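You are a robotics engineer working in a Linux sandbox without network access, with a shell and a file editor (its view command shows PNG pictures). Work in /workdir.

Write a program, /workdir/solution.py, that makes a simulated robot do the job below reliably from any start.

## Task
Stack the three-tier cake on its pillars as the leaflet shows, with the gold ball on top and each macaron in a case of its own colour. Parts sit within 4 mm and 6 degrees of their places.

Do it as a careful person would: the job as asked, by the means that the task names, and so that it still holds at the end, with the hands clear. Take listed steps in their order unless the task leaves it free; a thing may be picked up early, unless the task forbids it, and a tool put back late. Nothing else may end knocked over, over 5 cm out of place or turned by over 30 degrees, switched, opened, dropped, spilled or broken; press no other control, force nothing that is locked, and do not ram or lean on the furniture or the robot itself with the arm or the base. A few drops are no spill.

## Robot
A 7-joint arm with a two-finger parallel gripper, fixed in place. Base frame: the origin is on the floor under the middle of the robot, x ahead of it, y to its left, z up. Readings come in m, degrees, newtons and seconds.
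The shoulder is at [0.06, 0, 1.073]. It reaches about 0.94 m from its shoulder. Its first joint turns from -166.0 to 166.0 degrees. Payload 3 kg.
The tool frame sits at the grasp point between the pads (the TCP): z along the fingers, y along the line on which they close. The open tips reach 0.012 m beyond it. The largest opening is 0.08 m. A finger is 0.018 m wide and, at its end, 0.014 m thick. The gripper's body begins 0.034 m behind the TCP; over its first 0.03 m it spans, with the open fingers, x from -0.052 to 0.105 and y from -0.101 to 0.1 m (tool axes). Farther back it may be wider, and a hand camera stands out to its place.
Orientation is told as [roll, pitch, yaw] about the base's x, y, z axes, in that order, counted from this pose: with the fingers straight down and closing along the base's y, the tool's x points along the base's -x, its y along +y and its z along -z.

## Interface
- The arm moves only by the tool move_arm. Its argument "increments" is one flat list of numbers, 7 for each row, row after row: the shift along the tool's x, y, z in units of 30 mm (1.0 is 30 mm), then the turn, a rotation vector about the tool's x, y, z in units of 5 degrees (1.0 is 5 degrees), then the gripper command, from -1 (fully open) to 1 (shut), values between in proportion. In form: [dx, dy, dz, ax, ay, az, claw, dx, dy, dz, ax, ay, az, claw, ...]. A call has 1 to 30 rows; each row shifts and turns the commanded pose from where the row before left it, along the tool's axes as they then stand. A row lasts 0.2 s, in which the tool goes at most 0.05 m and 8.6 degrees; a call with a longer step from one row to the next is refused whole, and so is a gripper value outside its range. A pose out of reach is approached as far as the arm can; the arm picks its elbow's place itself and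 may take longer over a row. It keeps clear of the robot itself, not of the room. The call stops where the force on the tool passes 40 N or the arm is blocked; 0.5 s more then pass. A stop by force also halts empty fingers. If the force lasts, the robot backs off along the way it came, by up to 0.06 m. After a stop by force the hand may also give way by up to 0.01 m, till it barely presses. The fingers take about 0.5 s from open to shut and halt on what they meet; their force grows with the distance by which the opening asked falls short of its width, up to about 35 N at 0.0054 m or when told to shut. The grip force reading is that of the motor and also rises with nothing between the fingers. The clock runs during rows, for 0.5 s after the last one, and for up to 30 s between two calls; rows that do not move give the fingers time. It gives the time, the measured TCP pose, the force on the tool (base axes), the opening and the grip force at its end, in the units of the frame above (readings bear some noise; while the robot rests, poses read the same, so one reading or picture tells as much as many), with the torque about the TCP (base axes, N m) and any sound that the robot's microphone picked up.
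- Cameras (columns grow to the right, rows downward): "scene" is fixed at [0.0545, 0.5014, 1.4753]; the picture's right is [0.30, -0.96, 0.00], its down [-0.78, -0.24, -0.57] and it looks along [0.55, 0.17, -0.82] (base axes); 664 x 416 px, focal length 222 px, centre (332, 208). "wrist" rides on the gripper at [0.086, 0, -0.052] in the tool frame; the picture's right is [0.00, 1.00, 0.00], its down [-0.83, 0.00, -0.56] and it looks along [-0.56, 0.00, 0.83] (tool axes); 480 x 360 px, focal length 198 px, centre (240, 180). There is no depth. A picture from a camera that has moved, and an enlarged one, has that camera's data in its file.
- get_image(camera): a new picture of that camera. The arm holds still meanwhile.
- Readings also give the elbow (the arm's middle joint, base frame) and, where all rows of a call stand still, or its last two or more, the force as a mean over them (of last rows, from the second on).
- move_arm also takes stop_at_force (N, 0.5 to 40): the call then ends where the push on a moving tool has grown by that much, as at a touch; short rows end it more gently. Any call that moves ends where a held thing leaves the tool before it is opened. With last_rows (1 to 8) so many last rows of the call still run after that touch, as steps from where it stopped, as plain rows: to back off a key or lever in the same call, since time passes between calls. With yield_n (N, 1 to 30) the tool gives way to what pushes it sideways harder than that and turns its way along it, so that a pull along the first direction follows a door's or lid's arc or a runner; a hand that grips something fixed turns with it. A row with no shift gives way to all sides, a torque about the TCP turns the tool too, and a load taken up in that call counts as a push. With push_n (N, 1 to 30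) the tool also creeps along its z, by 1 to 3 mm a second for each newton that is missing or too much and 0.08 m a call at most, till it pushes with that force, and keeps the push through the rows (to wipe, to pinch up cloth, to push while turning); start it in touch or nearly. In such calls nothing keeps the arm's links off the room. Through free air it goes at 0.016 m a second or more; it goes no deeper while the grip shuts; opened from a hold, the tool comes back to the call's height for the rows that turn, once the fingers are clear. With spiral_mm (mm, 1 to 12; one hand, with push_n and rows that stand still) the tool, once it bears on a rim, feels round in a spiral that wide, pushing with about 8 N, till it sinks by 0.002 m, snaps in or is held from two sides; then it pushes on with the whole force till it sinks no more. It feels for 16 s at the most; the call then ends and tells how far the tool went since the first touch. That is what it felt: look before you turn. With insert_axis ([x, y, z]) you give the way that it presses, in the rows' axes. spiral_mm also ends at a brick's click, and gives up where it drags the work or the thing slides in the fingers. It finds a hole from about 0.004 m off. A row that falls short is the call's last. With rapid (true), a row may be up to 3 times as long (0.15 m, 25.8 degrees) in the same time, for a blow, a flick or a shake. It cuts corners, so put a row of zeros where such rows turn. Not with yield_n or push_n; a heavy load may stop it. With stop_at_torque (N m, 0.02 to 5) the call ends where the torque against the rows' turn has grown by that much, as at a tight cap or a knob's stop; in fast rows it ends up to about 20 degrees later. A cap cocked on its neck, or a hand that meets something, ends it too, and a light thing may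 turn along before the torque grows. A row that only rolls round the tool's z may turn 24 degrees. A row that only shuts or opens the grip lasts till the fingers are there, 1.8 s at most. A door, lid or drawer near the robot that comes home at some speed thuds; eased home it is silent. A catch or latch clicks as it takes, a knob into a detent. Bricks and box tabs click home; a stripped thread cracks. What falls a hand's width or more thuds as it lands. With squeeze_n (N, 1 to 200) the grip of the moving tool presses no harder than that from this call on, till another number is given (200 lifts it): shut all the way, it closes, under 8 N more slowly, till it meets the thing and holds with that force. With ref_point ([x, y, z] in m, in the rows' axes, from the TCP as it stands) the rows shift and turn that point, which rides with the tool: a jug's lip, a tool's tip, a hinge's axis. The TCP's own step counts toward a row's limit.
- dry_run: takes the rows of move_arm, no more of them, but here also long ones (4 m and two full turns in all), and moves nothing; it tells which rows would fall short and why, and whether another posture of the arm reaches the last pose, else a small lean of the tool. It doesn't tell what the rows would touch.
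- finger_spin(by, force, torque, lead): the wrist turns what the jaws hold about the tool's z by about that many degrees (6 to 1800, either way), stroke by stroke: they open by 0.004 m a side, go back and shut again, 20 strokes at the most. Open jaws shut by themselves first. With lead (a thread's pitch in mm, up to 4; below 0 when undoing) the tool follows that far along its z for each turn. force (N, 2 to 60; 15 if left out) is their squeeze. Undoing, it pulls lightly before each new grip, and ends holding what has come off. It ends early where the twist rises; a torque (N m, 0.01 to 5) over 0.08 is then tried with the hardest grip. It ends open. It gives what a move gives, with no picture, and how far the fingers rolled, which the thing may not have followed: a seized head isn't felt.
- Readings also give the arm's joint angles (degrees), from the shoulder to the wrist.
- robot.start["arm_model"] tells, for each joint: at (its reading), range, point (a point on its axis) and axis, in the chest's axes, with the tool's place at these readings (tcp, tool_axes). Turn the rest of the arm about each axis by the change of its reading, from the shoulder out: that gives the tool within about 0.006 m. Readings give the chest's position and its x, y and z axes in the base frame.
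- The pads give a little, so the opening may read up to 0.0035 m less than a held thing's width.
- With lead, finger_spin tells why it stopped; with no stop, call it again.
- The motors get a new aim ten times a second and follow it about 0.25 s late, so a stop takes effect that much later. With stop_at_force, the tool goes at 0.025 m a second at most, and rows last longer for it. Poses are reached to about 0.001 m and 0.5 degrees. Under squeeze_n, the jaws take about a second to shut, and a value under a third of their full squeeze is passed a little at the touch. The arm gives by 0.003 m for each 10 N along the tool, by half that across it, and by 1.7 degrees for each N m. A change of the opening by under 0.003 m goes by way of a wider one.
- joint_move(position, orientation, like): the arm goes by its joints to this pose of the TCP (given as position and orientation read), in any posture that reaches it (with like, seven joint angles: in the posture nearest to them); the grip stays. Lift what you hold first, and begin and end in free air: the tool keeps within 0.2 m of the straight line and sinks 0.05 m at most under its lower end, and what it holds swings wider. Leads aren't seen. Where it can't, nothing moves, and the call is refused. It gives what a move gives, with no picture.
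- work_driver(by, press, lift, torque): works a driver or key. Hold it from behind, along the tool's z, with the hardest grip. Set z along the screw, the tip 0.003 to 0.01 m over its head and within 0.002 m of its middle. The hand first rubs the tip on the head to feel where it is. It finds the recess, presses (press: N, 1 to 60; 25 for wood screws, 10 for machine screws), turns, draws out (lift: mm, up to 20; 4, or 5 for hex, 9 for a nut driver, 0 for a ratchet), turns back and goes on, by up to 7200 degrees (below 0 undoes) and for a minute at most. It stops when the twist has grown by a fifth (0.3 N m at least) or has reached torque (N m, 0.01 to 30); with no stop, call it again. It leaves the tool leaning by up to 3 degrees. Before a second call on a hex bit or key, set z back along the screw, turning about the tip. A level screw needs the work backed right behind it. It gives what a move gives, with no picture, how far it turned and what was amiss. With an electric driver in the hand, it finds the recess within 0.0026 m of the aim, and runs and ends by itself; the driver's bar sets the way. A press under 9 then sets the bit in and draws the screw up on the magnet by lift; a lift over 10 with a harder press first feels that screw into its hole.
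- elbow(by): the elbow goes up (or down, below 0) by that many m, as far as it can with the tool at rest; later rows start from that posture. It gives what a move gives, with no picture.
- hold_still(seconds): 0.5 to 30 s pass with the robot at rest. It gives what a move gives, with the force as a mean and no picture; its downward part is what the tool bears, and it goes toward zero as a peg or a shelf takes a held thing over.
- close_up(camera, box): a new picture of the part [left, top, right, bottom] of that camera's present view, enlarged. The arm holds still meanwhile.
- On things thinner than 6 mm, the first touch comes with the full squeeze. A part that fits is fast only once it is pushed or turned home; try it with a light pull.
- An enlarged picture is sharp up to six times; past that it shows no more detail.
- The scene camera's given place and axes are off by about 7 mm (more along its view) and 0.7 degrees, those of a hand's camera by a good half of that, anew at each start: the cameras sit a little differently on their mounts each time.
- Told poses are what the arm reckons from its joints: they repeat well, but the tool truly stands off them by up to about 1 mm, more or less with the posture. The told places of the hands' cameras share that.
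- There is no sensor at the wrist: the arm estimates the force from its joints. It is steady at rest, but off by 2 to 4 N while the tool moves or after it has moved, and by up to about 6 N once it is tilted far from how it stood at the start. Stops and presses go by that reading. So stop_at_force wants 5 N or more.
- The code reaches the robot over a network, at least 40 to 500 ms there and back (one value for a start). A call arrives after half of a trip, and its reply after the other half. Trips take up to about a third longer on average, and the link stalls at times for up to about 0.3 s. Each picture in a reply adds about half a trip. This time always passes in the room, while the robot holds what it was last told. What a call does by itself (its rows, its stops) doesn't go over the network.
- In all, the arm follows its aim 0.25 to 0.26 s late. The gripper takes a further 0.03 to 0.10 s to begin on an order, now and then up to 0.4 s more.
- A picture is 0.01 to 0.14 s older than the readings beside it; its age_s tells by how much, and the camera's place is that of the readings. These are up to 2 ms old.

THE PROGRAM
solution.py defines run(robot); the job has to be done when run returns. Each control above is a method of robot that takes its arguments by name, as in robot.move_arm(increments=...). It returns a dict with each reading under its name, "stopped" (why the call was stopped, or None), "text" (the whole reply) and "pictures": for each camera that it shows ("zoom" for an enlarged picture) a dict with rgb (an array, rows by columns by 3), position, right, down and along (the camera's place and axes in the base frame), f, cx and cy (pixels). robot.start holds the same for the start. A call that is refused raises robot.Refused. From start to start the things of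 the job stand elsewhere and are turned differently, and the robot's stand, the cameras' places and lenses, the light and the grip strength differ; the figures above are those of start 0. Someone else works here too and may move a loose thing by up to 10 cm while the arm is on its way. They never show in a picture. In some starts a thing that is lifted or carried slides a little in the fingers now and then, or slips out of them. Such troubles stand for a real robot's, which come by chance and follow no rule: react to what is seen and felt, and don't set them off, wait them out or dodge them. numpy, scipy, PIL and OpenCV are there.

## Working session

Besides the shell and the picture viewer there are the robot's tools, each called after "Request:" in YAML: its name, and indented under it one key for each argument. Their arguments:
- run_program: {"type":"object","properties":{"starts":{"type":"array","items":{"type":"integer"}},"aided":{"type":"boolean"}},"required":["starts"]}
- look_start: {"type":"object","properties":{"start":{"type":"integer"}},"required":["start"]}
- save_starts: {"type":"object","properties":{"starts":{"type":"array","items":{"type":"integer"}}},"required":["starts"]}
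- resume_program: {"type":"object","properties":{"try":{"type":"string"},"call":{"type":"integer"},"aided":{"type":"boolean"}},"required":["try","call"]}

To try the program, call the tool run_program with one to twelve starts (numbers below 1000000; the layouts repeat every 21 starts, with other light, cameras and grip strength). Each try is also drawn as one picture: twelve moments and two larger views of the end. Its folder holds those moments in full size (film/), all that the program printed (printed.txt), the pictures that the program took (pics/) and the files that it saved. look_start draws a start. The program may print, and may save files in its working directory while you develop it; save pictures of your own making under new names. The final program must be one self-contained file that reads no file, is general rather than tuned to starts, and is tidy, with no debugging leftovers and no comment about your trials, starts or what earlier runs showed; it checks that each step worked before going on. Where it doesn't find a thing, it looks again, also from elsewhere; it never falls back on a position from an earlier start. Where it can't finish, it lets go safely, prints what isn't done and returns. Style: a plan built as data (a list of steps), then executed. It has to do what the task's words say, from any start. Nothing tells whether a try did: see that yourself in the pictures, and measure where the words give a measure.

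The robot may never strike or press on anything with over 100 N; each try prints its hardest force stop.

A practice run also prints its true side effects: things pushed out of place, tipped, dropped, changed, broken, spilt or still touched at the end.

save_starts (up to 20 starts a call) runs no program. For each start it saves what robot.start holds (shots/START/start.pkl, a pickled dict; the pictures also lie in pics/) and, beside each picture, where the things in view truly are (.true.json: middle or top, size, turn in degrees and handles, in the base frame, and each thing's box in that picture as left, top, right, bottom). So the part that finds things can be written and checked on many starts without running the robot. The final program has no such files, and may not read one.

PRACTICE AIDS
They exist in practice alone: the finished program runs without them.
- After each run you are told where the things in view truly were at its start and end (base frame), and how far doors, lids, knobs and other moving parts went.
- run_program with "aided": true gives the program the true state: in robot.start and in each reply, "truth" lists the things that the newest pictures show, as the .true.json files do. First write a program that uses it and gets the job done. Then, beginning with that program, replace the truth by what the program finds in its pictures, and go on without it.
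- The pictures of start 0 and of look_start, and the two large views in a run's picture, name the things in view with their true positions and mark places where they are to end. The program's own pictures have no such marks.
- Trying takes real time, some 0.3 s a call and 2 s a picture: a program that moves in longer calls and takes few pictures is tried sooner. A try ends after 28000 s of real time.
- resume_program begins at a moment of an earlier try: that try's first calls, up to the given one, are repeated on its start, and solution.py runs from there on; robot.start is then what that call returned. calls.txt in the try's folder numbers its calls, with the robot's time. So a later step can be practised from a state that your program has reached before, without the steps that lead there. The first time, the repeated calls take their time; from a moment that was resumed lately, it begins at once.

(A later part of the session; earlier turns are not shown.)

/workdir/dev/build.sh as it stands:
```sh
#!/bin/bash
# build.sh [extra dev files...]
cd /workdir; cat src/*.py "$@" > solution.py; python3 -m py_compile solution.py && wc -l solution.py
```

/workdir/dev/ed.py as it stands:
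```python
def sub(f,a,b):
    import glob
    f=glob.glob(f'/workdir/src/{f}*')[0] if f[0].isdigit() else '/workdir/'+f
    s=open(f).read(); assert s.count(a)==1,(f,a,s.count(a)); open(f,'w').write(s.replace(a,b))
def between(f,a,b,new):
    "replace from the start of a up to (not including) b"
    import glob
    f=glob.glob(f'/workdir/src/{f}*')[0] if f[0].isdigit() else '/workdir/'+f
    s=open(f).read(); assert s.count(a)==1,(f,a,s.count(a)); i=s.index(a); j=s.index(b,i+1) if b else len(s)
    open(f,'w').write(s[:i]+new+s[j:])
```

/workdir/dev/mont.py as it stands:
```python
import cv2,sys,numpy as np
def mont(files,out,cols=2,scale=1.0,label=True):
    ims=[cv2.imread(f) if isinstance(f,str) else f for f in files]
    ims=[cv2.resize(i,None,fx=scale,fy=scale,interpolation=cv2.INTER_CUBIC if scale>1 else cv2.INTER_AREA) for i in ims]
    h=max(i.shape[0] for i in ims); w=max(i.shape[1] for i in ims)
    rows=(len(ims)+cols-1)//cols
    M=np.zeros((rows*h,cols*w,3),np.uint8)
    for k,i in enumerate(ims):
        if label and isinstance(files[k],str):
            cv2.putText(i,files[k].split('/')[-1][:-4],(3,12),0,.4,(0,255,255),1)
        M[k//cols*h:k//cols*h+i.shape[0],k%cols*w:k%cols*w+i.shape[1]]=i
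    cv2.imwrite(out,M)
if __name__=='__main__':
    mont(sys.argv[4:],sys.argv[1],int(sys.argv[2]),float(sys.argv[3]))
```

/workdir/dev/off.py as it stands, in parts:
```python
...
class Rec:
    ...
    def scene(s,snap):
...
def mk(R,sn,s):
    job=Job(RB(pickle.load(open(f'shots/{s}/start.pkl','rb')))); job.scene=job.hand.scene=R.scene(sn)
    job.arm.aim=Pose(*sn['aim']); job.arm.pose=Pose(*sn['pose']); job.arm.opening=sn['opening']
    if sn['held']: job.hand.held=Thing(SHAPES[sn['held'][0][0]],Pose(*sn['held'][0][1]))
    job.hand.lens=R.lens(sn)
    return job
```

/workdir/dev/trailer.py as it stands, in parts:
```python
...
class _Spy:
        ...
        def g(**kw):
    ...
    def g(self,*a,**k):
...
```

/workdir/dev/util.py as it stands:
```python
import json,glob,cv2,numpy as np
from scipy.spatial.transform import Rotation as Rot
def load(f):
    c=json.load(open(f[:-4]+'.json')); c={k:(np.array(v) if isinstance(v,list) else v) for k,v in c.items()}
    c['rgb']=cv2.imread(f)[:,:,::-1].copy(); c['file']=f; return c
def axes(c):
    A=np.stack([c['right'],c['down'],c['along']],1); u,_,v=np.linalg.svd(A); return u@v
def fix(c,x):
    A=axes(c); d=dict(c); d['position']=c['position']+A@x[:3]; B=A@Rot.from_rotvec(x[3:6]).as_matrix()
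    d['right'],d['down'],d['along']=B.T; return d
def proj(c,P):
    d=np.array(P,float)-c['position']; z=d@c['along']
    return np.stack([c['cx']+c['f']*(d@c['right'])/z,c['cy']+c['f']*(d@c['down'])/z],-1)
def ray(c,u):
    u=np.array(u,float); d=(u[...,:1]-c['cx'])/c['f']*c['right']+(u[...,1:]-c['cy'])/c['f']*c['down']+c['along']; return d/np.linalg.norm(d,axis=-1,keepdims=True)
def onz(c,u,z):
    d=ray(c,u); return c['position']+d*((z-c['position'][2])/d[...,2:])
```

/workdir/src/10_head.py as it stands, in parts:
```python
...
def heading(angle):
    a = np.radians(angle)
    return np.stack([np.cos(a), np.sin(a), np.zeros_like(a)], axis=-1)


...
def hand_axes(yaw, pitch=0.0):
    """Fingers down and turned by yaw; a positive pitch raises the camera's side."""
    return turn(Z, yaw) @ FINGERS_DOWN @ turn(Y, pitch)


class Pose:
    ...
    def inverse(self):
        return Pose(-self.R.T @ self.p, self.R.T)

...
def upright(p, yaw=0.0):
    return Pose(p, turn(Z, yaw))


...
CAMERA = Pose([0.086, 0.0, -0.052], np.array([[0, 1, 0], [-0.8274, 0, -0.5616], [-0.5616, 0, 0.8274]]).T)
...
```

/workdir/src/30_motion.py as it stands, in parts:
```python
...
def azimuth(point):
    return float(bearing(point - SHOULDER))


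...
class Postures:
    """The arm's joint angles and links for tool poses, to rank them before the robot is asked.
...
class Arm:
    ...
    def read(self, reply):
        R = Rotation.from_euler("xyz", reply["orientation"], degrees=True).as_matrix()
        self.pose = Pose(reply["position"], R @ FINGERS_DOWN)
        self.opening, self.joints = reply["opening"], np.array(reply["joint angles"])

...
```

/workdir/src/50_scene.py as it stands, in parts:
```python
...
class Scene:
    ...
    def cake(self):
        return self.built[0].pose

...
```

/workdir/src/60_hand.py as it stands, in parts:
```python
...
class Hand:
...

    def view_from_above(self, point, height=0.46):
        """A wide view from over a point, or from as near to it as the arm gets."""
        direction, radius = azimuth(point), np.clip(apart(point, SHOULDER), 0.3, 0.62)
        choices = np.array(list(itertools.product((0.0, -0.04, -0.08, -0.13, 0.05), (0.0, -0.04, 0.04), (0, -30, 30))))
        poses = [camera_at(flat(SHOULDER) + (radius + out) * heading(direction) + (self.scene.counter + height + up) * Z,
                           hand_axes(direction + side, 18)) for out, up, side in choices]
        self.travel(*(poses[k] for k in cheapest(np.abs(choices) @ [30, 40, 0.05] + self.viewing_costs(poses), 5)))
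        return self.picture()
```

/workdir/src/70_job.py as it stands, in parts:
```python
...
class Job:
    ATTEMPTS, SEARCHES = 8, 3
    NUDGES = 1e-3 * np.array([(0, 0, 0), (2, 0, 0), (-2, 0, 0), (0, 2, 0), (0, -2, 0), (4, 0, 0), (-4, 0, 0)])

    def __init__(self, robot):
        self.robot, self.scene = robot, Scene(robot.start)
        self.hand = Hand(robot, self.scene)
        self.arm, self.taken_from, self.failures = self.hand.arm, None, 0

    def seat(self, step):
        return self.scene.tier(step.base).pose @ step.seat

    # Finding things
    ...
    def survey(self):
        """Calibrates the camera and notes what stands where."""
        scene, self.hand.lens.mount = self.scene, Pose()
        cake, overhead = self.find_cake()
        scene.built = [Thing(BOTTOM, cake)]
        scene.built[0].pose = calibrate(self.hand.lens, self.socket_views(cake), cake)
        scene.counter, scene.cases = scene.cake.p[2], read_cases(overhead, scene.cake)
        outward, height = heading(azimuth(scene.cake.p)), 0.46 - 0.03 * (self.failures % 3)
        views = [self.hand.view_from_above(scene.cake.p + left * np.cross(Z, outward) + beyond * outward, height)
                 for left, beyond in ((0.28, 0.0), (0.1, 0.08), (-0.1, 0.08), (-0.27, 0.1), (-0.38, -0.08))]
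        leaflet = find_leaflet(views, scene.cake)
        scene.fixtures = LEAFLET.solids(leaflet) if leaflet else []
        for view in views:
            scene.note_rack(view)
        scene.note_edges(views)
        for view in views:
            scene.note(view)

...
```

```bash
cd /workdir; python3 - <<'E'
exec(open('/workdir/dev/ed.py').read())
sub('60','def view_from_above(self, point, height=0.46):','def view_from_above(self, point, height=0.46, pitch=18):')
sub('60','hand_axes(direction + side, 18))','hand_axes(direction + side, pitch))')
sub('70','''        outward, height = heading(azimuth(scene.cake.p)), 0.46 - 0.03 * (self.failures % 3)
        views = [self.hand.view_from_above(scene.cake.p + left * np.cross(Z, outward) + beyond * outward, height)
                 for left, beyond in ((0.28, 0.0), (0.1, 0.08), (-0.1, 0.08), (-0.27, 0.1), (-0.38, -0.08))]
''','''        outward, height = heading(azimuth(scene.cake.p)), 0.46 - 0.03 * (self.failures % 3)
        views = [self.hand.view_from_above(scene.cake.p + left * np.cross(Z, outward) + beyond * outward, height - drop, pitch)
                 for left, beyond, drop, pitch in self.SURVEY]
''')
sub('70','''    ATTEMPTS, SEARCHES = 8, 3
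''','''    ATTEMPTS, SEARCHES = 8, 3
    SURVEY = [(0.0, -0.05, 0.08, 36), (0.2, -0.02, 0.08, 36), (0.28, 0.0, 0.0, 18), (0.1, 0.08, 0.0, 18),
              (-0.1, 0.08, 0.0, 18), (-0.27, 0.1, 0.0, 18), (-0.38, -0.08, 0.0, 18)]
''')
E
cat > /tmp/sv.py <<'E'
exec(open('/workdir/dev/off.py').read())
for s in range(10):
    R=Rec(f'runs/012_start{s}'); it=[i for i in R.items if i['name']=='survey'][0]; sn=it['after']; job=mk(R,sn,s); sc=job.scene; sc.loose=[]; sc.racked=[]; sc.fixtures=[]; sc.front=None
    C=upright(sc.cake.p,-45); out=[]; outward=heading(azimuth(sc.cake.p))
    def tr(*g):
        p=g[0]; cam=p@CAMERA; E=C(np.array([(x,-.2,0) for x in np.arange(-.5,.5,.01)])); l=cam.inverse(E); u=198*l[:,:2]/l[:,2:]
        ok=(np.abs(u[:,0])<240)&(u[:,1]>-180)&(u[:,1]<80)
        out.append(f'cam {C.inverse(cam.p)*1e3} q {Postures([p]).angles[0][3:6]} sees {np.arange(-.5,.5,.01)[ok][[0,-1]]*1e3}')
    job.hand.travel=tr; job.hand.picture=lambda:None
    for left,beyond,drop,pitch in Job.SURVEY[:2]: job.hand.view_from_above(sc.cake.p+left*np.cross(Z,outward)+beyond*outward,.46-drop,pitch)
    print(s,*out)
E
OMP_NUM_THREADS=1 python3 /tmp/sv.py
```

```text
0 cam [ 12. -49. 380.] q [99. -0. 99.] sees [-420.  490.] cam [-189.  -67.  380.] q [ 79.  -0. 106.] sees [-500.  250.]
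1 cam [ 11. -49. 380.] q [ 85.   0. 104.] sees [-420.  490.] cam [-191.  -63.  380.] q [ 59.   0. 114.] sees [-500.  270.]
2 cam [ 20. -46. 380.] q [ 90.   0. 102.] sees [-410.  490.] cam [-174. -100.  380.] q [ 67.   0. 111.] sees [-470.  240.]
3 cam [ -7. -50. 380.] q [ 88.  -0. 103.] sees [-500.  440.] cam [-201.    8.  380.] q [ 63.  -0. 112.] sees [-500.  320.]
4 cam [  2. -50. 380.] q [ 89.   0. 103.] sees [-450.  470.] cam [-199.  -28.  380.] q [ 65.   0. 112.] sees [-500.  330.]
5 cam [ 12. -49. 380.] q [99.  0. 99.] sees [-420.  490.] cam [-189.  -67.  380.] q [ 78.   0. 106.] sees [-500.  250.]
6 cam [  2. -50. 380.] q [ 90.   0. 102.] sees [-450.  470.] cam [-199.  -28.  380.] q [ 65.  -0. 111.] sees [-500.  330.]
7 cam [  2. -50. 380.] q [ 90.   0. 102.] sees [-450.  470.] cam [-199.  -28.  380.] q [ 66.   0. 111.] sees [-500.  330.]
8 cam [ 12. -49. 380.] q [99. -0. 99.] sees [-420.  490.] cam [-190.  -67.  380.] q [ 79.   0. 106.] sees [-500.  250.]
9 cam [ 15. -48. 380.] q [ 81.   0. 106.] sees [-420.  490.] cam [-185.  -79.  380.] q [ 50.   0. 118.] sees [-500.  260.]
```

```bash
cd /workdir; dev/build.sh dev/trailer.py; rm -rf /tmp/src_022; cp -r src /tmp/src_022
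```

```text
2208 solution.py
```

Request:
run_program:
  starts: [0,1,23,3,4,5,27,7,8,9]
  aided: true

```text
start 0: the program ran to its end; ended at 1123 s after 1055 calls; force stops 0; side effects: none; picture: runs/022_start0/film.png
truly, at the start (base frame, m): middle tier middle [0.128, 0.736, 0.774], turned -84.0 degrees; top tier middle [0.028, 0.561, 0.77], turned -46.0 degrees; long pillar middle [0.562, 0.398, 0.801], turned 130.0 degrees; long pillar middle [0.592, 0.363, 0.801], turned 130.0 degrees; long pillar middle [0.621, 0.327, 0.801], turned 130.0 degrees; long pillar middle [0.65, 0.292, 0.801], turned 130.0 degrees; short pillar middle [0.521, 0.363, 0.792], turned 130.0 degrees; short pillar middle [0.55, 0.328, 0.792], turned 130.0 degrees; short pillar middle [0.58, 0.293, 0.792], turned 130.0 degrees; short pillar middle [0.609, 0.257, 0.792], turned 130.0 degrees; chocolate ball middle [0.614, 0.144, 0.754], turned -108.0 degrees; teal macaron middle [0.689, 0.448, 0.752], turned 0.0 degrees; yellow macaron middle [0.441, 0.227, 0.757], turned -146.0 degrees; pink macaron middle [0.554, -0.008, 0.752], turned -42.0 degrees; teal macaron middle [0.458, 0.058, 0.752], turned -159.0 degrees; yellow macaron middle [0.77, 0.293, 0.752], turned -140.0 degrees
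truly, at the end (base frame, m): middle tier middle [0.326, 0.438, 0.88], turned -45.0 degrees; top tier middle [0.046, 0.468, 0.77], turned -44.0 degrees; short pillar middle [0.326, 0.472, 0.912], turned 147.0 degrees; short pillar middle [0.291, 0.437, 0.912], turned -147.0 degrees; short pillar middle [0.36, 0.438, 0.912], turned 139.0 degrees; short pillar middle [0.325, 0.404, 0.912], turned 92.0 degrees; chocolate ball middle [0.615, 0.146, 0.754], turned -108.0 degrees; teal macaron middle [0.407, 0.356, 0.764], turned 15.0 degrees; yellow macaron middle [0.212, 0.409, 0.764], turned -11.0 degrees; pink macaron middle [0.294, 0.324, 0.764], turned -177.0 degrees; teal macaron middle [0.243, 0.521, 0.764], turned -38.0 degrees; yellow macaron middle [0.439, 0.469, 0.764], turned -65.0 degrees; pink macaron middle [0.356, 0.552, 0.764], turned 143.0 degrees; macaron slate middle [0.484, 0.173, 0.742], turned -45.0 degrees
middle tier onto the long pillars: there is no clear way to the next pose
top tier onto the short pillars: there is no clear way to the next pose
top tier onto the short pillars: there is no clear way to the next pose
top tier onto the short pillars: there is no clear way to the next pose
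top tier onto the short pillars: there is no clear way to the next pose
top tier onto the short pillars: there is no clear way to the next pose
top tier onto the short pillars: there is no clear way to the next pose
top tier onto the short pillars: there is no clear way to the next pose
top tier onto the short pillars: there is no clear way to the next pose
Not done: top tier onto the short pillars; gold ball into the top tier

start 1: the program ran to its end; ended at 1047 s after 752 calls; force stops 0; side effects: none; picture: runs/022_start1/film.png
truly, at the start (base frame, m): middle tier middle [0.231, 0.713, 0.774], turned -134.0 degrees; top tier middle [0.031, 0.678, 0.77], turned 35.0 degrees; long pillar middle [0.689, 0.469, 0.801], turned 125.0 degrees; long pillar middle [0.716, 0.432, 0.801], turned 125.0 degrees; long pillar middle [0.743, 0.394, 0.801], turned 125.0 degrees; long pillar middle [0.769, 0.356, 0.801], turned 125.0 degrees; short pillar middle [0.645, 0.438, 0.792], turned 125.0 degrees; short pillar middle [0.672, 0.4, 0.792], turned 125.0 degrees; short pillar middle [0.698, 0.363, 0.792], turned 125.0 degrees; short pillar middle [0.725, 0.325, 0.792], turned 125.0 degrees; chocolate ball middle [0.632, 0.083, 0.751], turned -80.0 degrees; teal macaron middle [0.503, 0.309, 0.757], turned 110.0 degrees; yellow macaron middle [0.75, 0.177, 0.752], turned -171.0 degrees; pink macaron middle [0.477, 0.244, 0.757], turned -133.0 degrees; teal macaron middle [0.39, 0.222, 0.755], turned 160.0 degrees; yellow macaron middle [0.537, 0.057, 0.752], turned 105.0 degrees
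truly, at the end (base frame, m): middle tier middle [0.36, 0.474, 0.88], turned 135.0 degrees; top tier middle [0.36, 0.474, 0.972], turned -45.0 degrees; chocolate ball middle [0.359, 0.474, 0.998], turned -65.0 degrees; teal macaron middle [0.444, 0.391, 0.764], turned -71.0 degrees; yellow macaron middle [0.473, 0.504, 0.764], turned 69.0 degrees; pink macaron middle [0.391, 0.587, 0.764], turned -138.0 degrees; teal macaron middle [0.278, 0.557, 0.764], turned -111.0 degrees; yellow macaron middle [0.247, 0.444, 0.764], turned -135.0 degrees; pink macaron middle [0.33, 0.361, 0.764], turned 51.0 degrees; macaron slate middle [0.52, 0.209, 0.742], turned -45.0 degrees
The cake is stacked.

start 23: the program ran to its end; ended at 1210 s after 849 calls; force stops 0; side effects: none; picture: runs/022_start23/film.png
truly, at the start (base frame, m): middle tier middle [0.093, 0.749, 0.774], turned -140.0 degrees; top tier middle [-0.018, 0.598, 0.77], turned -64.0 degrees; long pillar middle [0.499, 0.445, 0.801], turned 135.0 degrees; long pillar middle [0.531, 0.412, 0.801], turned 135.0 degrees; long pillar middle [0.564, 0.38, 0.801], turned 135.0 degrees; long pillar middle [0.596, 0.347, 0.801], turned 135.0 degrees; short pillar middle [0.46, 0.407, 0.792], turned 135.0 degrees; short pillar middle [0.493, 0.374, 0.792], turned 135.0 degrees; short pillar middle [0.525, 0.342, 0.792], turned 135.0 degrees; short pillar middle [0.558, 0.309, 0.792], turned 135.0 degrees; chocolate ball middle [0.414, 0.384, 0.751], turned -91.0 degrees; teal macaron middle [0.335, 0.21, 0.755], turned -54.0 degrees; yellow macaron middle [0.419, 0.165, 0.757], turned 92.0 degrees; pink macaron middle [0.55, 0.152, 0.752], turned -131.0 degrees; teal macaron middle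 [0.515, 0.267, 0.753], turned 34.0 degrees; yellow macaron middle [0.694, 0.437, 0.752], turned 78.0 degrees
truly, at the end (base frame, m): middle tier middle [0.255, 0.509, 0.88], turned -45.0 degrees; top tier middle [0.255, 0.509, 0.972], turned -135.0 degrees; chocolate ball middle [0.255, 0.509, 0.998], turned 145.0 degrees; teal macaron middle [0.172, 0.592, 0.764], turned 51.0 degrees; yellow macaron middle [0.141, 0.48, 0.764], turned -118.0 degrees; pink macaron middle [0.225, 0.397, 0.764], turned 154.0 degrees; teal macaron middle [0.337, 0.427, 0.764], turned 94.0 degrees; pink macaron middle [0.285, 0.623, 0.764], turned -154.0 degrees; macaron slate middle [0.414, 0.244, 0.742], turned -45.0 degrees
middle tier onto the long pillars: there is no clear way to the next pose
middle tier onto the long pillars: no yellow macaron is in sight
The cake is stacked.

start 3: the program ran to its end; ended at 1162 s after 2503 calls; force stops 0; side effects: none; picture: runs/022_start3/film.png
truly, at the start (base frame, m): middle tier middle [0.351, 0.565, 0.774], turned -59.0 degrees; top tier middle [0.202, 0.453, 0.77], turned -130.0 degrees; long pillar middle [0.755, 0.245, 0.801], turned 137.0 degrees; long pillar middle [0.789, 0.214, 0.801], turned 137.0 degrees; long pillar middle [0.822, 0.183, 0.801], turned 137.0 degrees; long pillar middle [0.856, 0.152, 0.801], turned 137.0 degrees; short pillar middle [0.718, 0.206, 0.792], turned 137.0 degrees; short pillar middle [0.752, 0.175, 0.792], turned 137.0 degrees; short pillar middle [0.786, 0.143, 0.792], turned 137.0 degrees; short pillar middle [0.819, 0.112, 0.792], turned 137.0 degrees; chocolate ball middle [0.776, 0.393, 0.751], turned 27.0 degrees; teal macaron middle [0.595,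 0.13, 0.757], turned -176.0 degrees; yellow macaron middle [0.782, 0.056, 0.756], turned 50.0 degrees; pink macaron middle [0.734, -0.074, 0.752], turned 120.0 degrees; teal macaron middle [0.659, -0.002, 0.757], turned -162.0 degrees; yellow macaron middle [0.713, 0.038, 0.757], turned 127.0 degrees
truly, at the end (base frame, m): middle tier middle [0.288, 0.332, 0.775], turned -37.0 degrees; top tier middle [0.171, 0.438, 0.77], turned -156.0 degrees; long pillar middle [0.549, 0.332, 0.807], turned 151.0 degrees; long pillar middle [0.502, 0.379, 0.807], turned 166.0 degrees; long pillar middle [0.503, 0.285, 0.807], turned 103.0 degrees; long pillar middle [0.456, 0.332, 0.807], turned 119.0 degrees; short pillar middle [0.718, 0.206, 0.792], turned 137.0 degrees; short pillar middle [0.752, 0.175, 0.792], turned 137.0 degrees; short pillar middle [0.786, 0.143, 0.792], turned 137.0 degrees; short pillar middle [0.819, 0.112, 0.792], turned 137.0 degrees; chocolate ball middle [0.776, 0.393, 0.751], turned 27.0 degrees; teal macaron middle [0.419, 0.415, 0.764], turned -101.0 degrees; yellow macaron middle [0.39, 0.302, 0.764], turned 19.0 degrees; pink macaron middle [0.534, 0.446, 0.764], turned 153.0 degrees; teal macaron middle [0.586, 0.25, 0.764], turned -27.0 degrees; yellow macaron middle [0.615, 0.363, 0.764], turned 89.0 degrees
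yellow macaron into case 1: it is no longer where it was
yellow macaron into case 4: it slipped from the fingers
middle tier onto the long pillars: no middle tier is in sight
middle tier onto the long pillars: no middle tier is in sight
middle tier onto the long pillars: no middle tier is in sight
withdrawing: there is no clear way to the next pose
withdrawing: there is no clear way to the next pose
withdrawing: there is no clear way to the next pose
withdrawing: there is no clear way to the next pose
withdrawing: there is no clear way to the next pose
withdrawing: there is no clear way to the next pose
withdrawing: there is no clear way to the next pose
withdrawing: there is no clear way to the next pose
Not done: middle tier onto the long pillars; short pillar 1 into the middle tier; short pillar 2 into the middle tier; short pillar 3 into the middle tier; short pillar 4 into the middle tier; top tier onto the short pillars; gold ball into the top tier

start 4: the program ran to its end; ended at 1482 s after 4463 calls; force stops 0; side effects: none; picture: runs/022_start4/film.png
truly, at the start (base frame, m): middle tier middle [0.25, 0.693, 0.774], turned -46.0 degrees; top tier middle [0.101, 0.586, 0.77], turned 83.0 degrees; long pillar middle [0.706, 0.395, 0.801], turned 160.0 degrees; long pillar middle [0.749, 0.38, 0.801], turned 160.0 degrees; long pillar middle [0.792, 0.364, 0.801], turned 160.0 degrees; long pillar middle [0.835, 0.348, 0.801], turned 160.0 degrees; short pillar middle [0.687, 0.345, 0.792], turned 160.0 degrees; short pillar middle [0.73, 0.329, 0.792], turned 160.0 degrees; short pillar middle [0.773, 0.313, 0.792], turned 160.0 degrees; short pillar middle [0.816, 0.297, 0.792], turned 160.0 degrees; chocolate ball middle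 [0.601, 0.148, 0.756], turned 93.0 degrees; teal macaron middle [0.707, 0.008, 0.752], turned 79.0 degrees; yellow macaron middle [0.464, 0.172, 0.756], turned 55.0 degrees; pink macaron middle [0.662, 0.188, 0.754], turned 63.0 degrees; teal macaron middle [0.58, 0.206, 0.757], turned -34.0 degrees; yellow macaron middle [0.597, 0.017, 0.755], turned -140.0 degrees
truly, at the end (base frame, m): middle tier middle [0.432, 0.403, 0.88], turned 45.0 degrees; top tier middle [0.168, 0.428, 0.77], turned 98.0 degrees; long pillar middle [0.431, 0.45, 0.807], turned -180.0 degrees; long pillar middle [0.384, 0.404, 0.807], turned -167.0 degrees; long pillar middle [0.431, 0.357, 0.807], turned -91.0 degrees; short pillar middle [0.432, 0.437, 0.912], turned -179.0 degrees; short pillar middle [0.398, 0.403, 0.912], turned -148.0 degrees; short pillar middle [0.466, 0.403, 0.912], turned 151.0 degrees; short pillar middle [0.431, 0.369, 0.912], turned -71.0 degrees; chocolate ball middle [0.601, 0.148, 0.756], turned 93.0 degrees; teal macaron middle [0.514, 0.32, 0.764], turned -102.0 degrees; yellow macaron middle [0.319, 0.373, 0.764], turned -101.0 degrees; pink macaron middle [0.4, 0.291, 0.764], turned 77.0 degrees; teal macaron middle [0.348, 0.486, 0.764], turned 69.0 degrees; yellow macaron middle [0.545, 0.434, 0.764], turned -170.0 degrees; pink macaron middle [0.461, 0.515, 0.764], turned -139.0 degrees
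top tier onto the short pillars: no top tier is in sight
top tier onto the short pillars: no top tier is in sight
top tier onto the short pillars: no top tier is in sight
withdrawing: there is no clear way to the next pose
withdrawing: there is no clear way to the next pose
withdrawing: there is no clear way to the next pose
withdrawing: there is no clear way to the next pose
withdrawing: there is no clear way to the next pose
withdrawing: there is no clear way to the next pose
withdrawing: there is no clear way to the next pose
withdrawing: there is no clear way to the next pose
Not done: top tier onto the short pillars; gold ball into the top tier

start 5: the program ran to its end; ended at 1187 s after 985 calls; force stops 0; side effects: none; picture: runs/022_start5/film.png
truly, at the start (base frame, m): middle tier middle [0.139, 0.72, 0.774], turned -39.0 degrees; top tier middle [0.006, 0.588, 0.77], turned 12.0 degrees; long pillar middle [0.569, 0.374, 0.801], turned 135.0 degrees; long pillar middle [0.602, 0.342, 0.801], turned 135.0 degrees; long pillar middle [0.634, 0.309, 0.801], turned 135.0 degrees; long pillar middle [0.667, 0.276, 0.801], turned 135.0 degrees; short pillar middle [0.531, 0.336, 0.792], turned 135.0 degrees; short pillar middle [0.564, 0.303, 0.792], turned 135.0 degrees; short pillar middle [0.596, 0.271, 0.792], turned 135.0 degrees; short pillar middle [0.629, 0.238, 0.792], turned 135.0 degrees; chocolate ball middle [0.582, 0.224, 0.751], turned 10.0 degrees; teal macaron middle [0.75, 0.399, 0.752], turned 50.0 degrees; yellow macaron middle [0.36, 0.214, 0.755], turned 143.0 degrees; pink macaron middle [0.741, 0.165, 0.752], turned 39.0 degrees; teal macaron middle [0.437, 0.272, 0.757], turned 97.0 degrees; yellow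 macaron middle [0.803, 0.346, 0.752], turned -111.0 degrees
truly, at the end (base frame, m): middle tier middle [0.326, 0.439, 0.88], turned 45.0 degrees; top tier middle [0.03, 0.479, 0.77], turned 54.0 degrees; long pillar middle [0.325, 0.391, 0.807], turned 89.0 degrees; short pillar middle [0.327, 0.473, 0.912], turned 166.0 degrees; short pillar middle [0.292, 0.439, 0.912], turned -154.0 degrees; short pillar middle [0.36, 0.439, 0.912], turned 135.0 degrees; short pillar middle [0.326, 0.405, 0.912], turned 85.0 degrees; chocolate ball middle [0.582, 0.224, 0.751], turned 10.0 degrees; teal macaron middle [0.409, 0.356, 0.764], turned 178.0 degrees; yellow macaron middle [0.212, 0.408, 0.764], turned -36.0 degrees; teal macaron middle [0.244, 0.522, 0.764], turned -127.0 degrees; yellow macaron middle [0.439, 0.469, 0.764], turned 67.0 degrees; pink macaron middle [0.295, 0.326, 0.764], turned 6.0 degrees; macaron slate middle [0.481, 0.171, 0.742], turned -42.0 degrees; bottom tier middle [0.325, 0.438, 0.776], turned -45.0 degrees
yellow macaron into case 5: no yellow macaron is in sight
top tier onto the short pillars: there is no clear way to the next pose
top tier onto the short pillars: there is no clear way to the next pose
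top tier onto the short pillars: there is no clear way to the next pose
top tier onto the short pillars: there is no clear way to the next pose
top tier onto the short pillars: there is no clear way to the next pose
top tier onto the short pillars: there is no clear way to the next pose
top tier onto the short pillars: there is no clear way to the next pose
top tier onto the short pillars: there is no clear way to the next pose
Not done: top tier onto the short pillars; gold ball into the top tier

start 27: the program ran to its end; ended at 1098 s after 599 calls; force stops 0; side effects: none; picture: runs/022_start27/film.png
truly, at the start (base frame, m): middle tier middle [0.296, 0.633, 0.774], turned -43.0 degrees; top tier middle [0.106, 0.578, 0.77], turned 151.0 degrees; long pillar middle [0.683, 0.308, 0.801], turned 136.0 degrees; long pillar middle [0.716, 0.276, 0.801], turned 136.0 degrees; long pillar middle [0.75, 0.245, 0.801], turned 136.0 degrees; long pillar middle [0.783, 0.213, 0.801], turned 136.0 degrees; short pillar middle [0.646, 0.269, 0.792], turned 136.0 degrees; short pillar middle [0.679, 0.237, 0.792], turned 136.0 degrees; short pillar middle [0.712, 0.206, 0.792], turned 136.0 degrees; short pillar middle [0.745, 0.174, 0.792], turned 136.0 degrees; chocolate ball middle [0.825, 0.319, 0.751], turned -180.0 degrees; teal macaron middle [0.631, 0.075, 0.757], turned -139.0 degrees; yellow macaron middle [0.556, 0.267, 0.755], turned -131.0 degrees; pink macaron middle [0.726, 0.054, 0.752], turned -135.0 degrees; teal macaron middle [0.614, 0.001, 0.755], turned -175.0 degrees; yellow macaron middle [0.771, 0.399, 0.752], turned -65.0 degrees
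truly, at the end (base frame, m): middle tier middle [0.087, 0.534, 0.774], turned -29.0 degrees; top tier middle [-0.023, 0.62, 0.77], turned 132.0 degrees; long pillar middle [0.384, 0.403, 0.807], turned 157.0 degrees; long pillar middle [0.432, 0.45, 0.807], turned 165.0 degrees; long pillar middle [0.478, 0.403, 0.807], turned 163.0 degrees; long pillar middle [0.431, 0.356, 0.807], turned -60.0 degrees; short pillar middle [0.646, 0.269, 0.792], turned 136.0 degrees; short pillar middle [0.679, 0.237, 0.792], turned 136.0 degrees; short pillar middle [0.712, 0.206, 0.792], turned 136.0 degrees; short pillar middle [0.745, 0.174, 0.792], turned 136.0 degrees; chocolate ball middle [0.825, 0.319, 0.751], turned -180.0 degrees; teal macaron middle [0.514, 0.32, 0.764], turned 116.0 degrees; yellow macaron middle [0.318, 0.373, 0.764], turned 78.0 degrees; pink macaron middle [0.462, 0.516, 0.764], turned -150.0 degrees; teal macaron middle [0.349, 0.487, 0.764], turned -100.0 degrees; yellow macaron middle [0.545, 0.434, 0.764], turned 99.0 degrees
middle tier onto the long pillars: it is no longer where it was
middle tier onto the long pillars: there is no room to slide the top tier
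middle tier onto the long pillars: there is no room to slide the top tier
middle tier onto the long pillars: the fingers met something on the way
middle tier onto the long pillars: there is no room to slide the top tier
middle tier onto the long pillars: the fingers met something on the way
middle tier onto the long pillars: there is no room to slide the top tier
middle tier onto the long pillars: there is no clear way to the next pose
Not done: middle tier onto the long pillars; short pillar 1 into the middle tier; short pillar 2 into the middle tier; short pillar 3 into the middle tier; short pillar 4 into the middle tier; top tier onto the short pillars; gold ball into the top tier

start 7: the program ran to its end; ended at 446 s after 280 calls; force stops 0; side effects: none; picture: runs/022_start7/film.png
truly, at the start (base frame, m): middle tier middle [0.273, 0.677, 0.774], turned 49.0 degrees; top tier middle [0.159, 0.53, 0.77], turned -18.0 degrees; long pillar middle [0.661, 0.36, 0.801], turned 138.0 degrees; long pillar middle [0.695, 0.329, 0.801], turned 138.0 degrees; long pillar middle [0.729, 0.298, 0.801], turned 138.0 degrees; long pillar middle [0.763, 0.268, 0.801], turned 138.0 degrees; short pillar middle [0.625, 0.321, 0.792], turned 138.0 degrees; short pillar middle [0.659, 0.29, 0.792], turned 138.0 degrees; short pillar middle [0.693, 0.259, 0.792], turned 138.0 degrees; short pillar middle [0.727, 0.228, 0.792], turned 138.0 degrees; chocolate ball middle [0.807, 0.439, 0.751], turned 26.0 degrees; teal macaron middle [0.549, 0.107, 0.757], turned 160.0 degrees; yellow macaron middle [0.562, 0.231, 0.757], turned 63.0 degrees; pink macaron middle [0.891, 0.217, 0.752], turned -168.0 degrees; teal macaron middle [0.622, 0.158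, 0.757], turned -32.0 degrees; yellow macaron middle [0.76, 0.058, 0.752], turned -143.0 degrees
truly, at the end (base frame, m): middle tier middle [0.273, 0.677, 0.774], turned 49.0 degrees; top tier middle [0.159, 0.53, 0.77], turned -18.0 degrees; long pillar middle [0.661, 0.36, 0.801], turned 138.0 degrees; long pillar middle [0.695, 0.329, 0.801], turned 138.0 degrees; long pillar middle [0.729, 0.298, 0.801], turned 138.0 degrees; long pillar middle [0.763, 0.268, 0.801], turned 138.0 degrees; short pillar middle [0.625, 0.321, 0.792], turned 138.0 degrees; short pillar middle [0.659, 0.29, 0.792], turned 138.0 degrees; short pillar middle [0.693, 0.259, 0.792], turned 138.0 degrees; short pillar middle [0.727, 0.228, 0.792], turned 138.0 degrees; chocolate ball middle [0.807, 0.439, 0.751], turned 26.0 degrees; yellow macaron middle [0.318, 0.374, 0.764], turned -147.0 degrees; pink macaron middle [0.891, 0.217, 0.752], turned -168.0 degrees; teal macaron middle [0.513, 0.32, 0.764], turned 12.0 degrees; yellow macaron middle [0.648, 0.248, 0.761], turned 124.0 degrees; pink macaron middle [0.402, 0.29, 0.764], turned 75.0 degrees
yellow macaron into case 5: it is no longer where it was
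yellow macaron into case 5: it slipped from the fingers
yellow macaron into case 5: there is no clear way to the next pose
yellow macaron into case 5: there is no clear way to the next pose
yellow macaron into case 5: there is no clear way to the next pose
yellow macaron into case 5: there is no clear way to the next pose
yellow macaron into case 5: there is no clear way to the next pose
yellow macaron into case 5: there is no clear way to the next pose
Not done: yellow macaron into case 5; pink macaron into case 6; long pillar 1 into the bottom tier; long pillar 2 into the bottom tier; long pillar 3 into the bottom tier; long pillar 4 into the bottom tier; middle tier onto the long pillars; short pillar 1 into the middle tier; short pillar 2 into the middle tier; short pillar 3 into the middle tier; short pillar 4 into the middle tier; top tier onto the short pillars; gold ball into the top tier

start 8: the program ran to its end; ended at 1757 s after 884 calls; force stops 0; side effects: tc top on the floor; picture: runs/022_start8/film.png
truly, at the start (base frame, m): middle tier middle [0.142, 0.74, 0.774], turned 133.0 degrees; top tier middle [0.051, 0.585, 0.77], turned -58.0 degrees; long pillar middle [0.553, 0.392, 0.801], turned 140.0 degrees; long pillar middle [0.588, 0.362, 0.801], turned 140.0 degrees; long pillar middle [0.623, 0.332, 0.801], turned 140.0 degrees; long pillar middle [0.658, 0.303, 0.801], turned 140.0 degrees; short pillar middle [0.518, 0.351, 0.792], turned 140.0 degrees; short pillar middle [0.553, 0.321, 0.792], turned 140.0 degrees; short pillar middle [0.588, 0.291, 0.792], turned 140.0 degrees; short pillar middle [0.623, 0.262, 0.792], turned 140.0 degrees; chocolate ball middle [0.741, 0.369, 0.751], turned -149.0 degrees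; teal macaron middle [0.657, 0.048, 0.752], turned 32.0 degrees; yellow macaron middle [0.48, 0.198, 0.757], turned -97.0 degrees; pink macaron middle [0.405, 0.119, 0.752], turned 136.0 degrees; teal macaron middle [0.543, 0.074, 0.756], turned 38.0 degrees; yellow macaron middle [0.743, 0.187, 0.752], turned -139.0 degrees
truly, at the end (base frame, m): middle tier middle [0.326, 0.439, 0.88], turned -135.0 degrees; short pillar middle [0.326, 0.474, 0.912], turned 166.0 degrees; short pillar middle [0.292, 0.44, 0.912], turned -130.0 degrees; short pillar middle [0.359, 0.439, 0.912], turned 132.0 degrees; short pillar middle [0.326, 0.405, 0.912], turned 88.0 degrees; chocolate ball middle [0.741, 0.369, 0.751], turned -149.0 degrees; teal macaron middle [0.409, 0.356, 0.764], turned -133.0 degrees; yellow macaron middle [0.212, 0.408, 0.764], turned 53.0 degrees; pink macaron middle [0.294, 0.326, 0.764], turned -15.0 degrees; teal macaron middle [0.243, 0.521, 0.764], turned 48.0 degrees; yellow macaron middle [0.438, 0.468, 0.764], turned -138.0 degrees; pink macaron middle [0.356, 0.552, 0.764], turned -110.0 degrees; macaron slate middle [0.49, 0.186, 0.742], turned -40.0 degrees
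top tier onto the short pillars: no top tier is in sight
top tier onto the short pillars: no top tier is in sight
top tier onto the short pillars: no top tier is in sight
Not done: top tier onto the short pillars; gold ball into the top tier

start 9: the program ran to its end; ended at 1454 s after 851 calls; force stops 0; side effects: none; picture: runs/022_start9/film.png
truly, at the start (base frame, m): middle tier middle [0.173, 0.776, 0.774], turned -176.0 degrees; top tier middle [0.054, 0.591, 0.77], turned 45.0 degrees; long pillar middle [0.569, 0.445, 0.801], turned 135.0 degrees; long pillar middle [0.602, 0.412, 0.801], turned 135.0 degrees; long pillar middle [0.634, 0.38, 0.801], turned 135.0 degrees; long pillar middle [0.667, 0.347, 0.801], turned 135.0 degrees; short pillar middle [0.531, 0.407, 0.792], turned 135.0 degrees; short pillar middle [0.564, 0.374, 0.792], turned 135.0 degrees; short pillar middle [0.596, 0.342, 0.792], turned 135.0 degrees; short pillar middle [0.629, 0.309, 0.792], turned 135.0 degrees; chocolate ball middle [0.61, 0.239, 0.751], turned -168.0 degrees; teal macaron middle [0.462, 0.114, 0.752], turned -37.0 degrees; yellow macaron middle [0.396, 0.267, 0.757], turned 166.0 degrees; pink macaron middle [0.573, 0.136, 0.752], turned 96.0 degrees; teal macaron middle [0.429, 0.203, 0.754], turned -128.0 degrees; yellow macaron middle [0.652, 0.544, 0.752], turned -54.0 degrees
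truly, at the end (base frame, m): middle tier middle [0.325, 0.509, 0.88], turned 135.0 degrees; top tier middle [0.324, 0.509, 0.972], turned -45.0 degrees; chocolate ball middle [0.325, 0.509, 0.998], turned -36.0 degrees; teal macaron middle [0.243, 0.593, 0.764], turned 67.0 degrees; yellow macaron middle [0.212, 0.479, 0.764], turned -89.0 degrees; pink macaron middle [0.356, 0.622, 0.764], turned 111.0 degrees; teal macaron middle [0.408, 0.427, 0.764], turned 120.0 degrees; pink macaron middle [0.294, 0.396, 0.764], turned 45.0 degrees; macaron slate middle [0.485, 0.266, 0.742], turned -47.0 degrees
top tier onto the short pillars: it is no longer where it was
gold ball into the top tier: it doesn't go into its seat
The cake is stacked.
```

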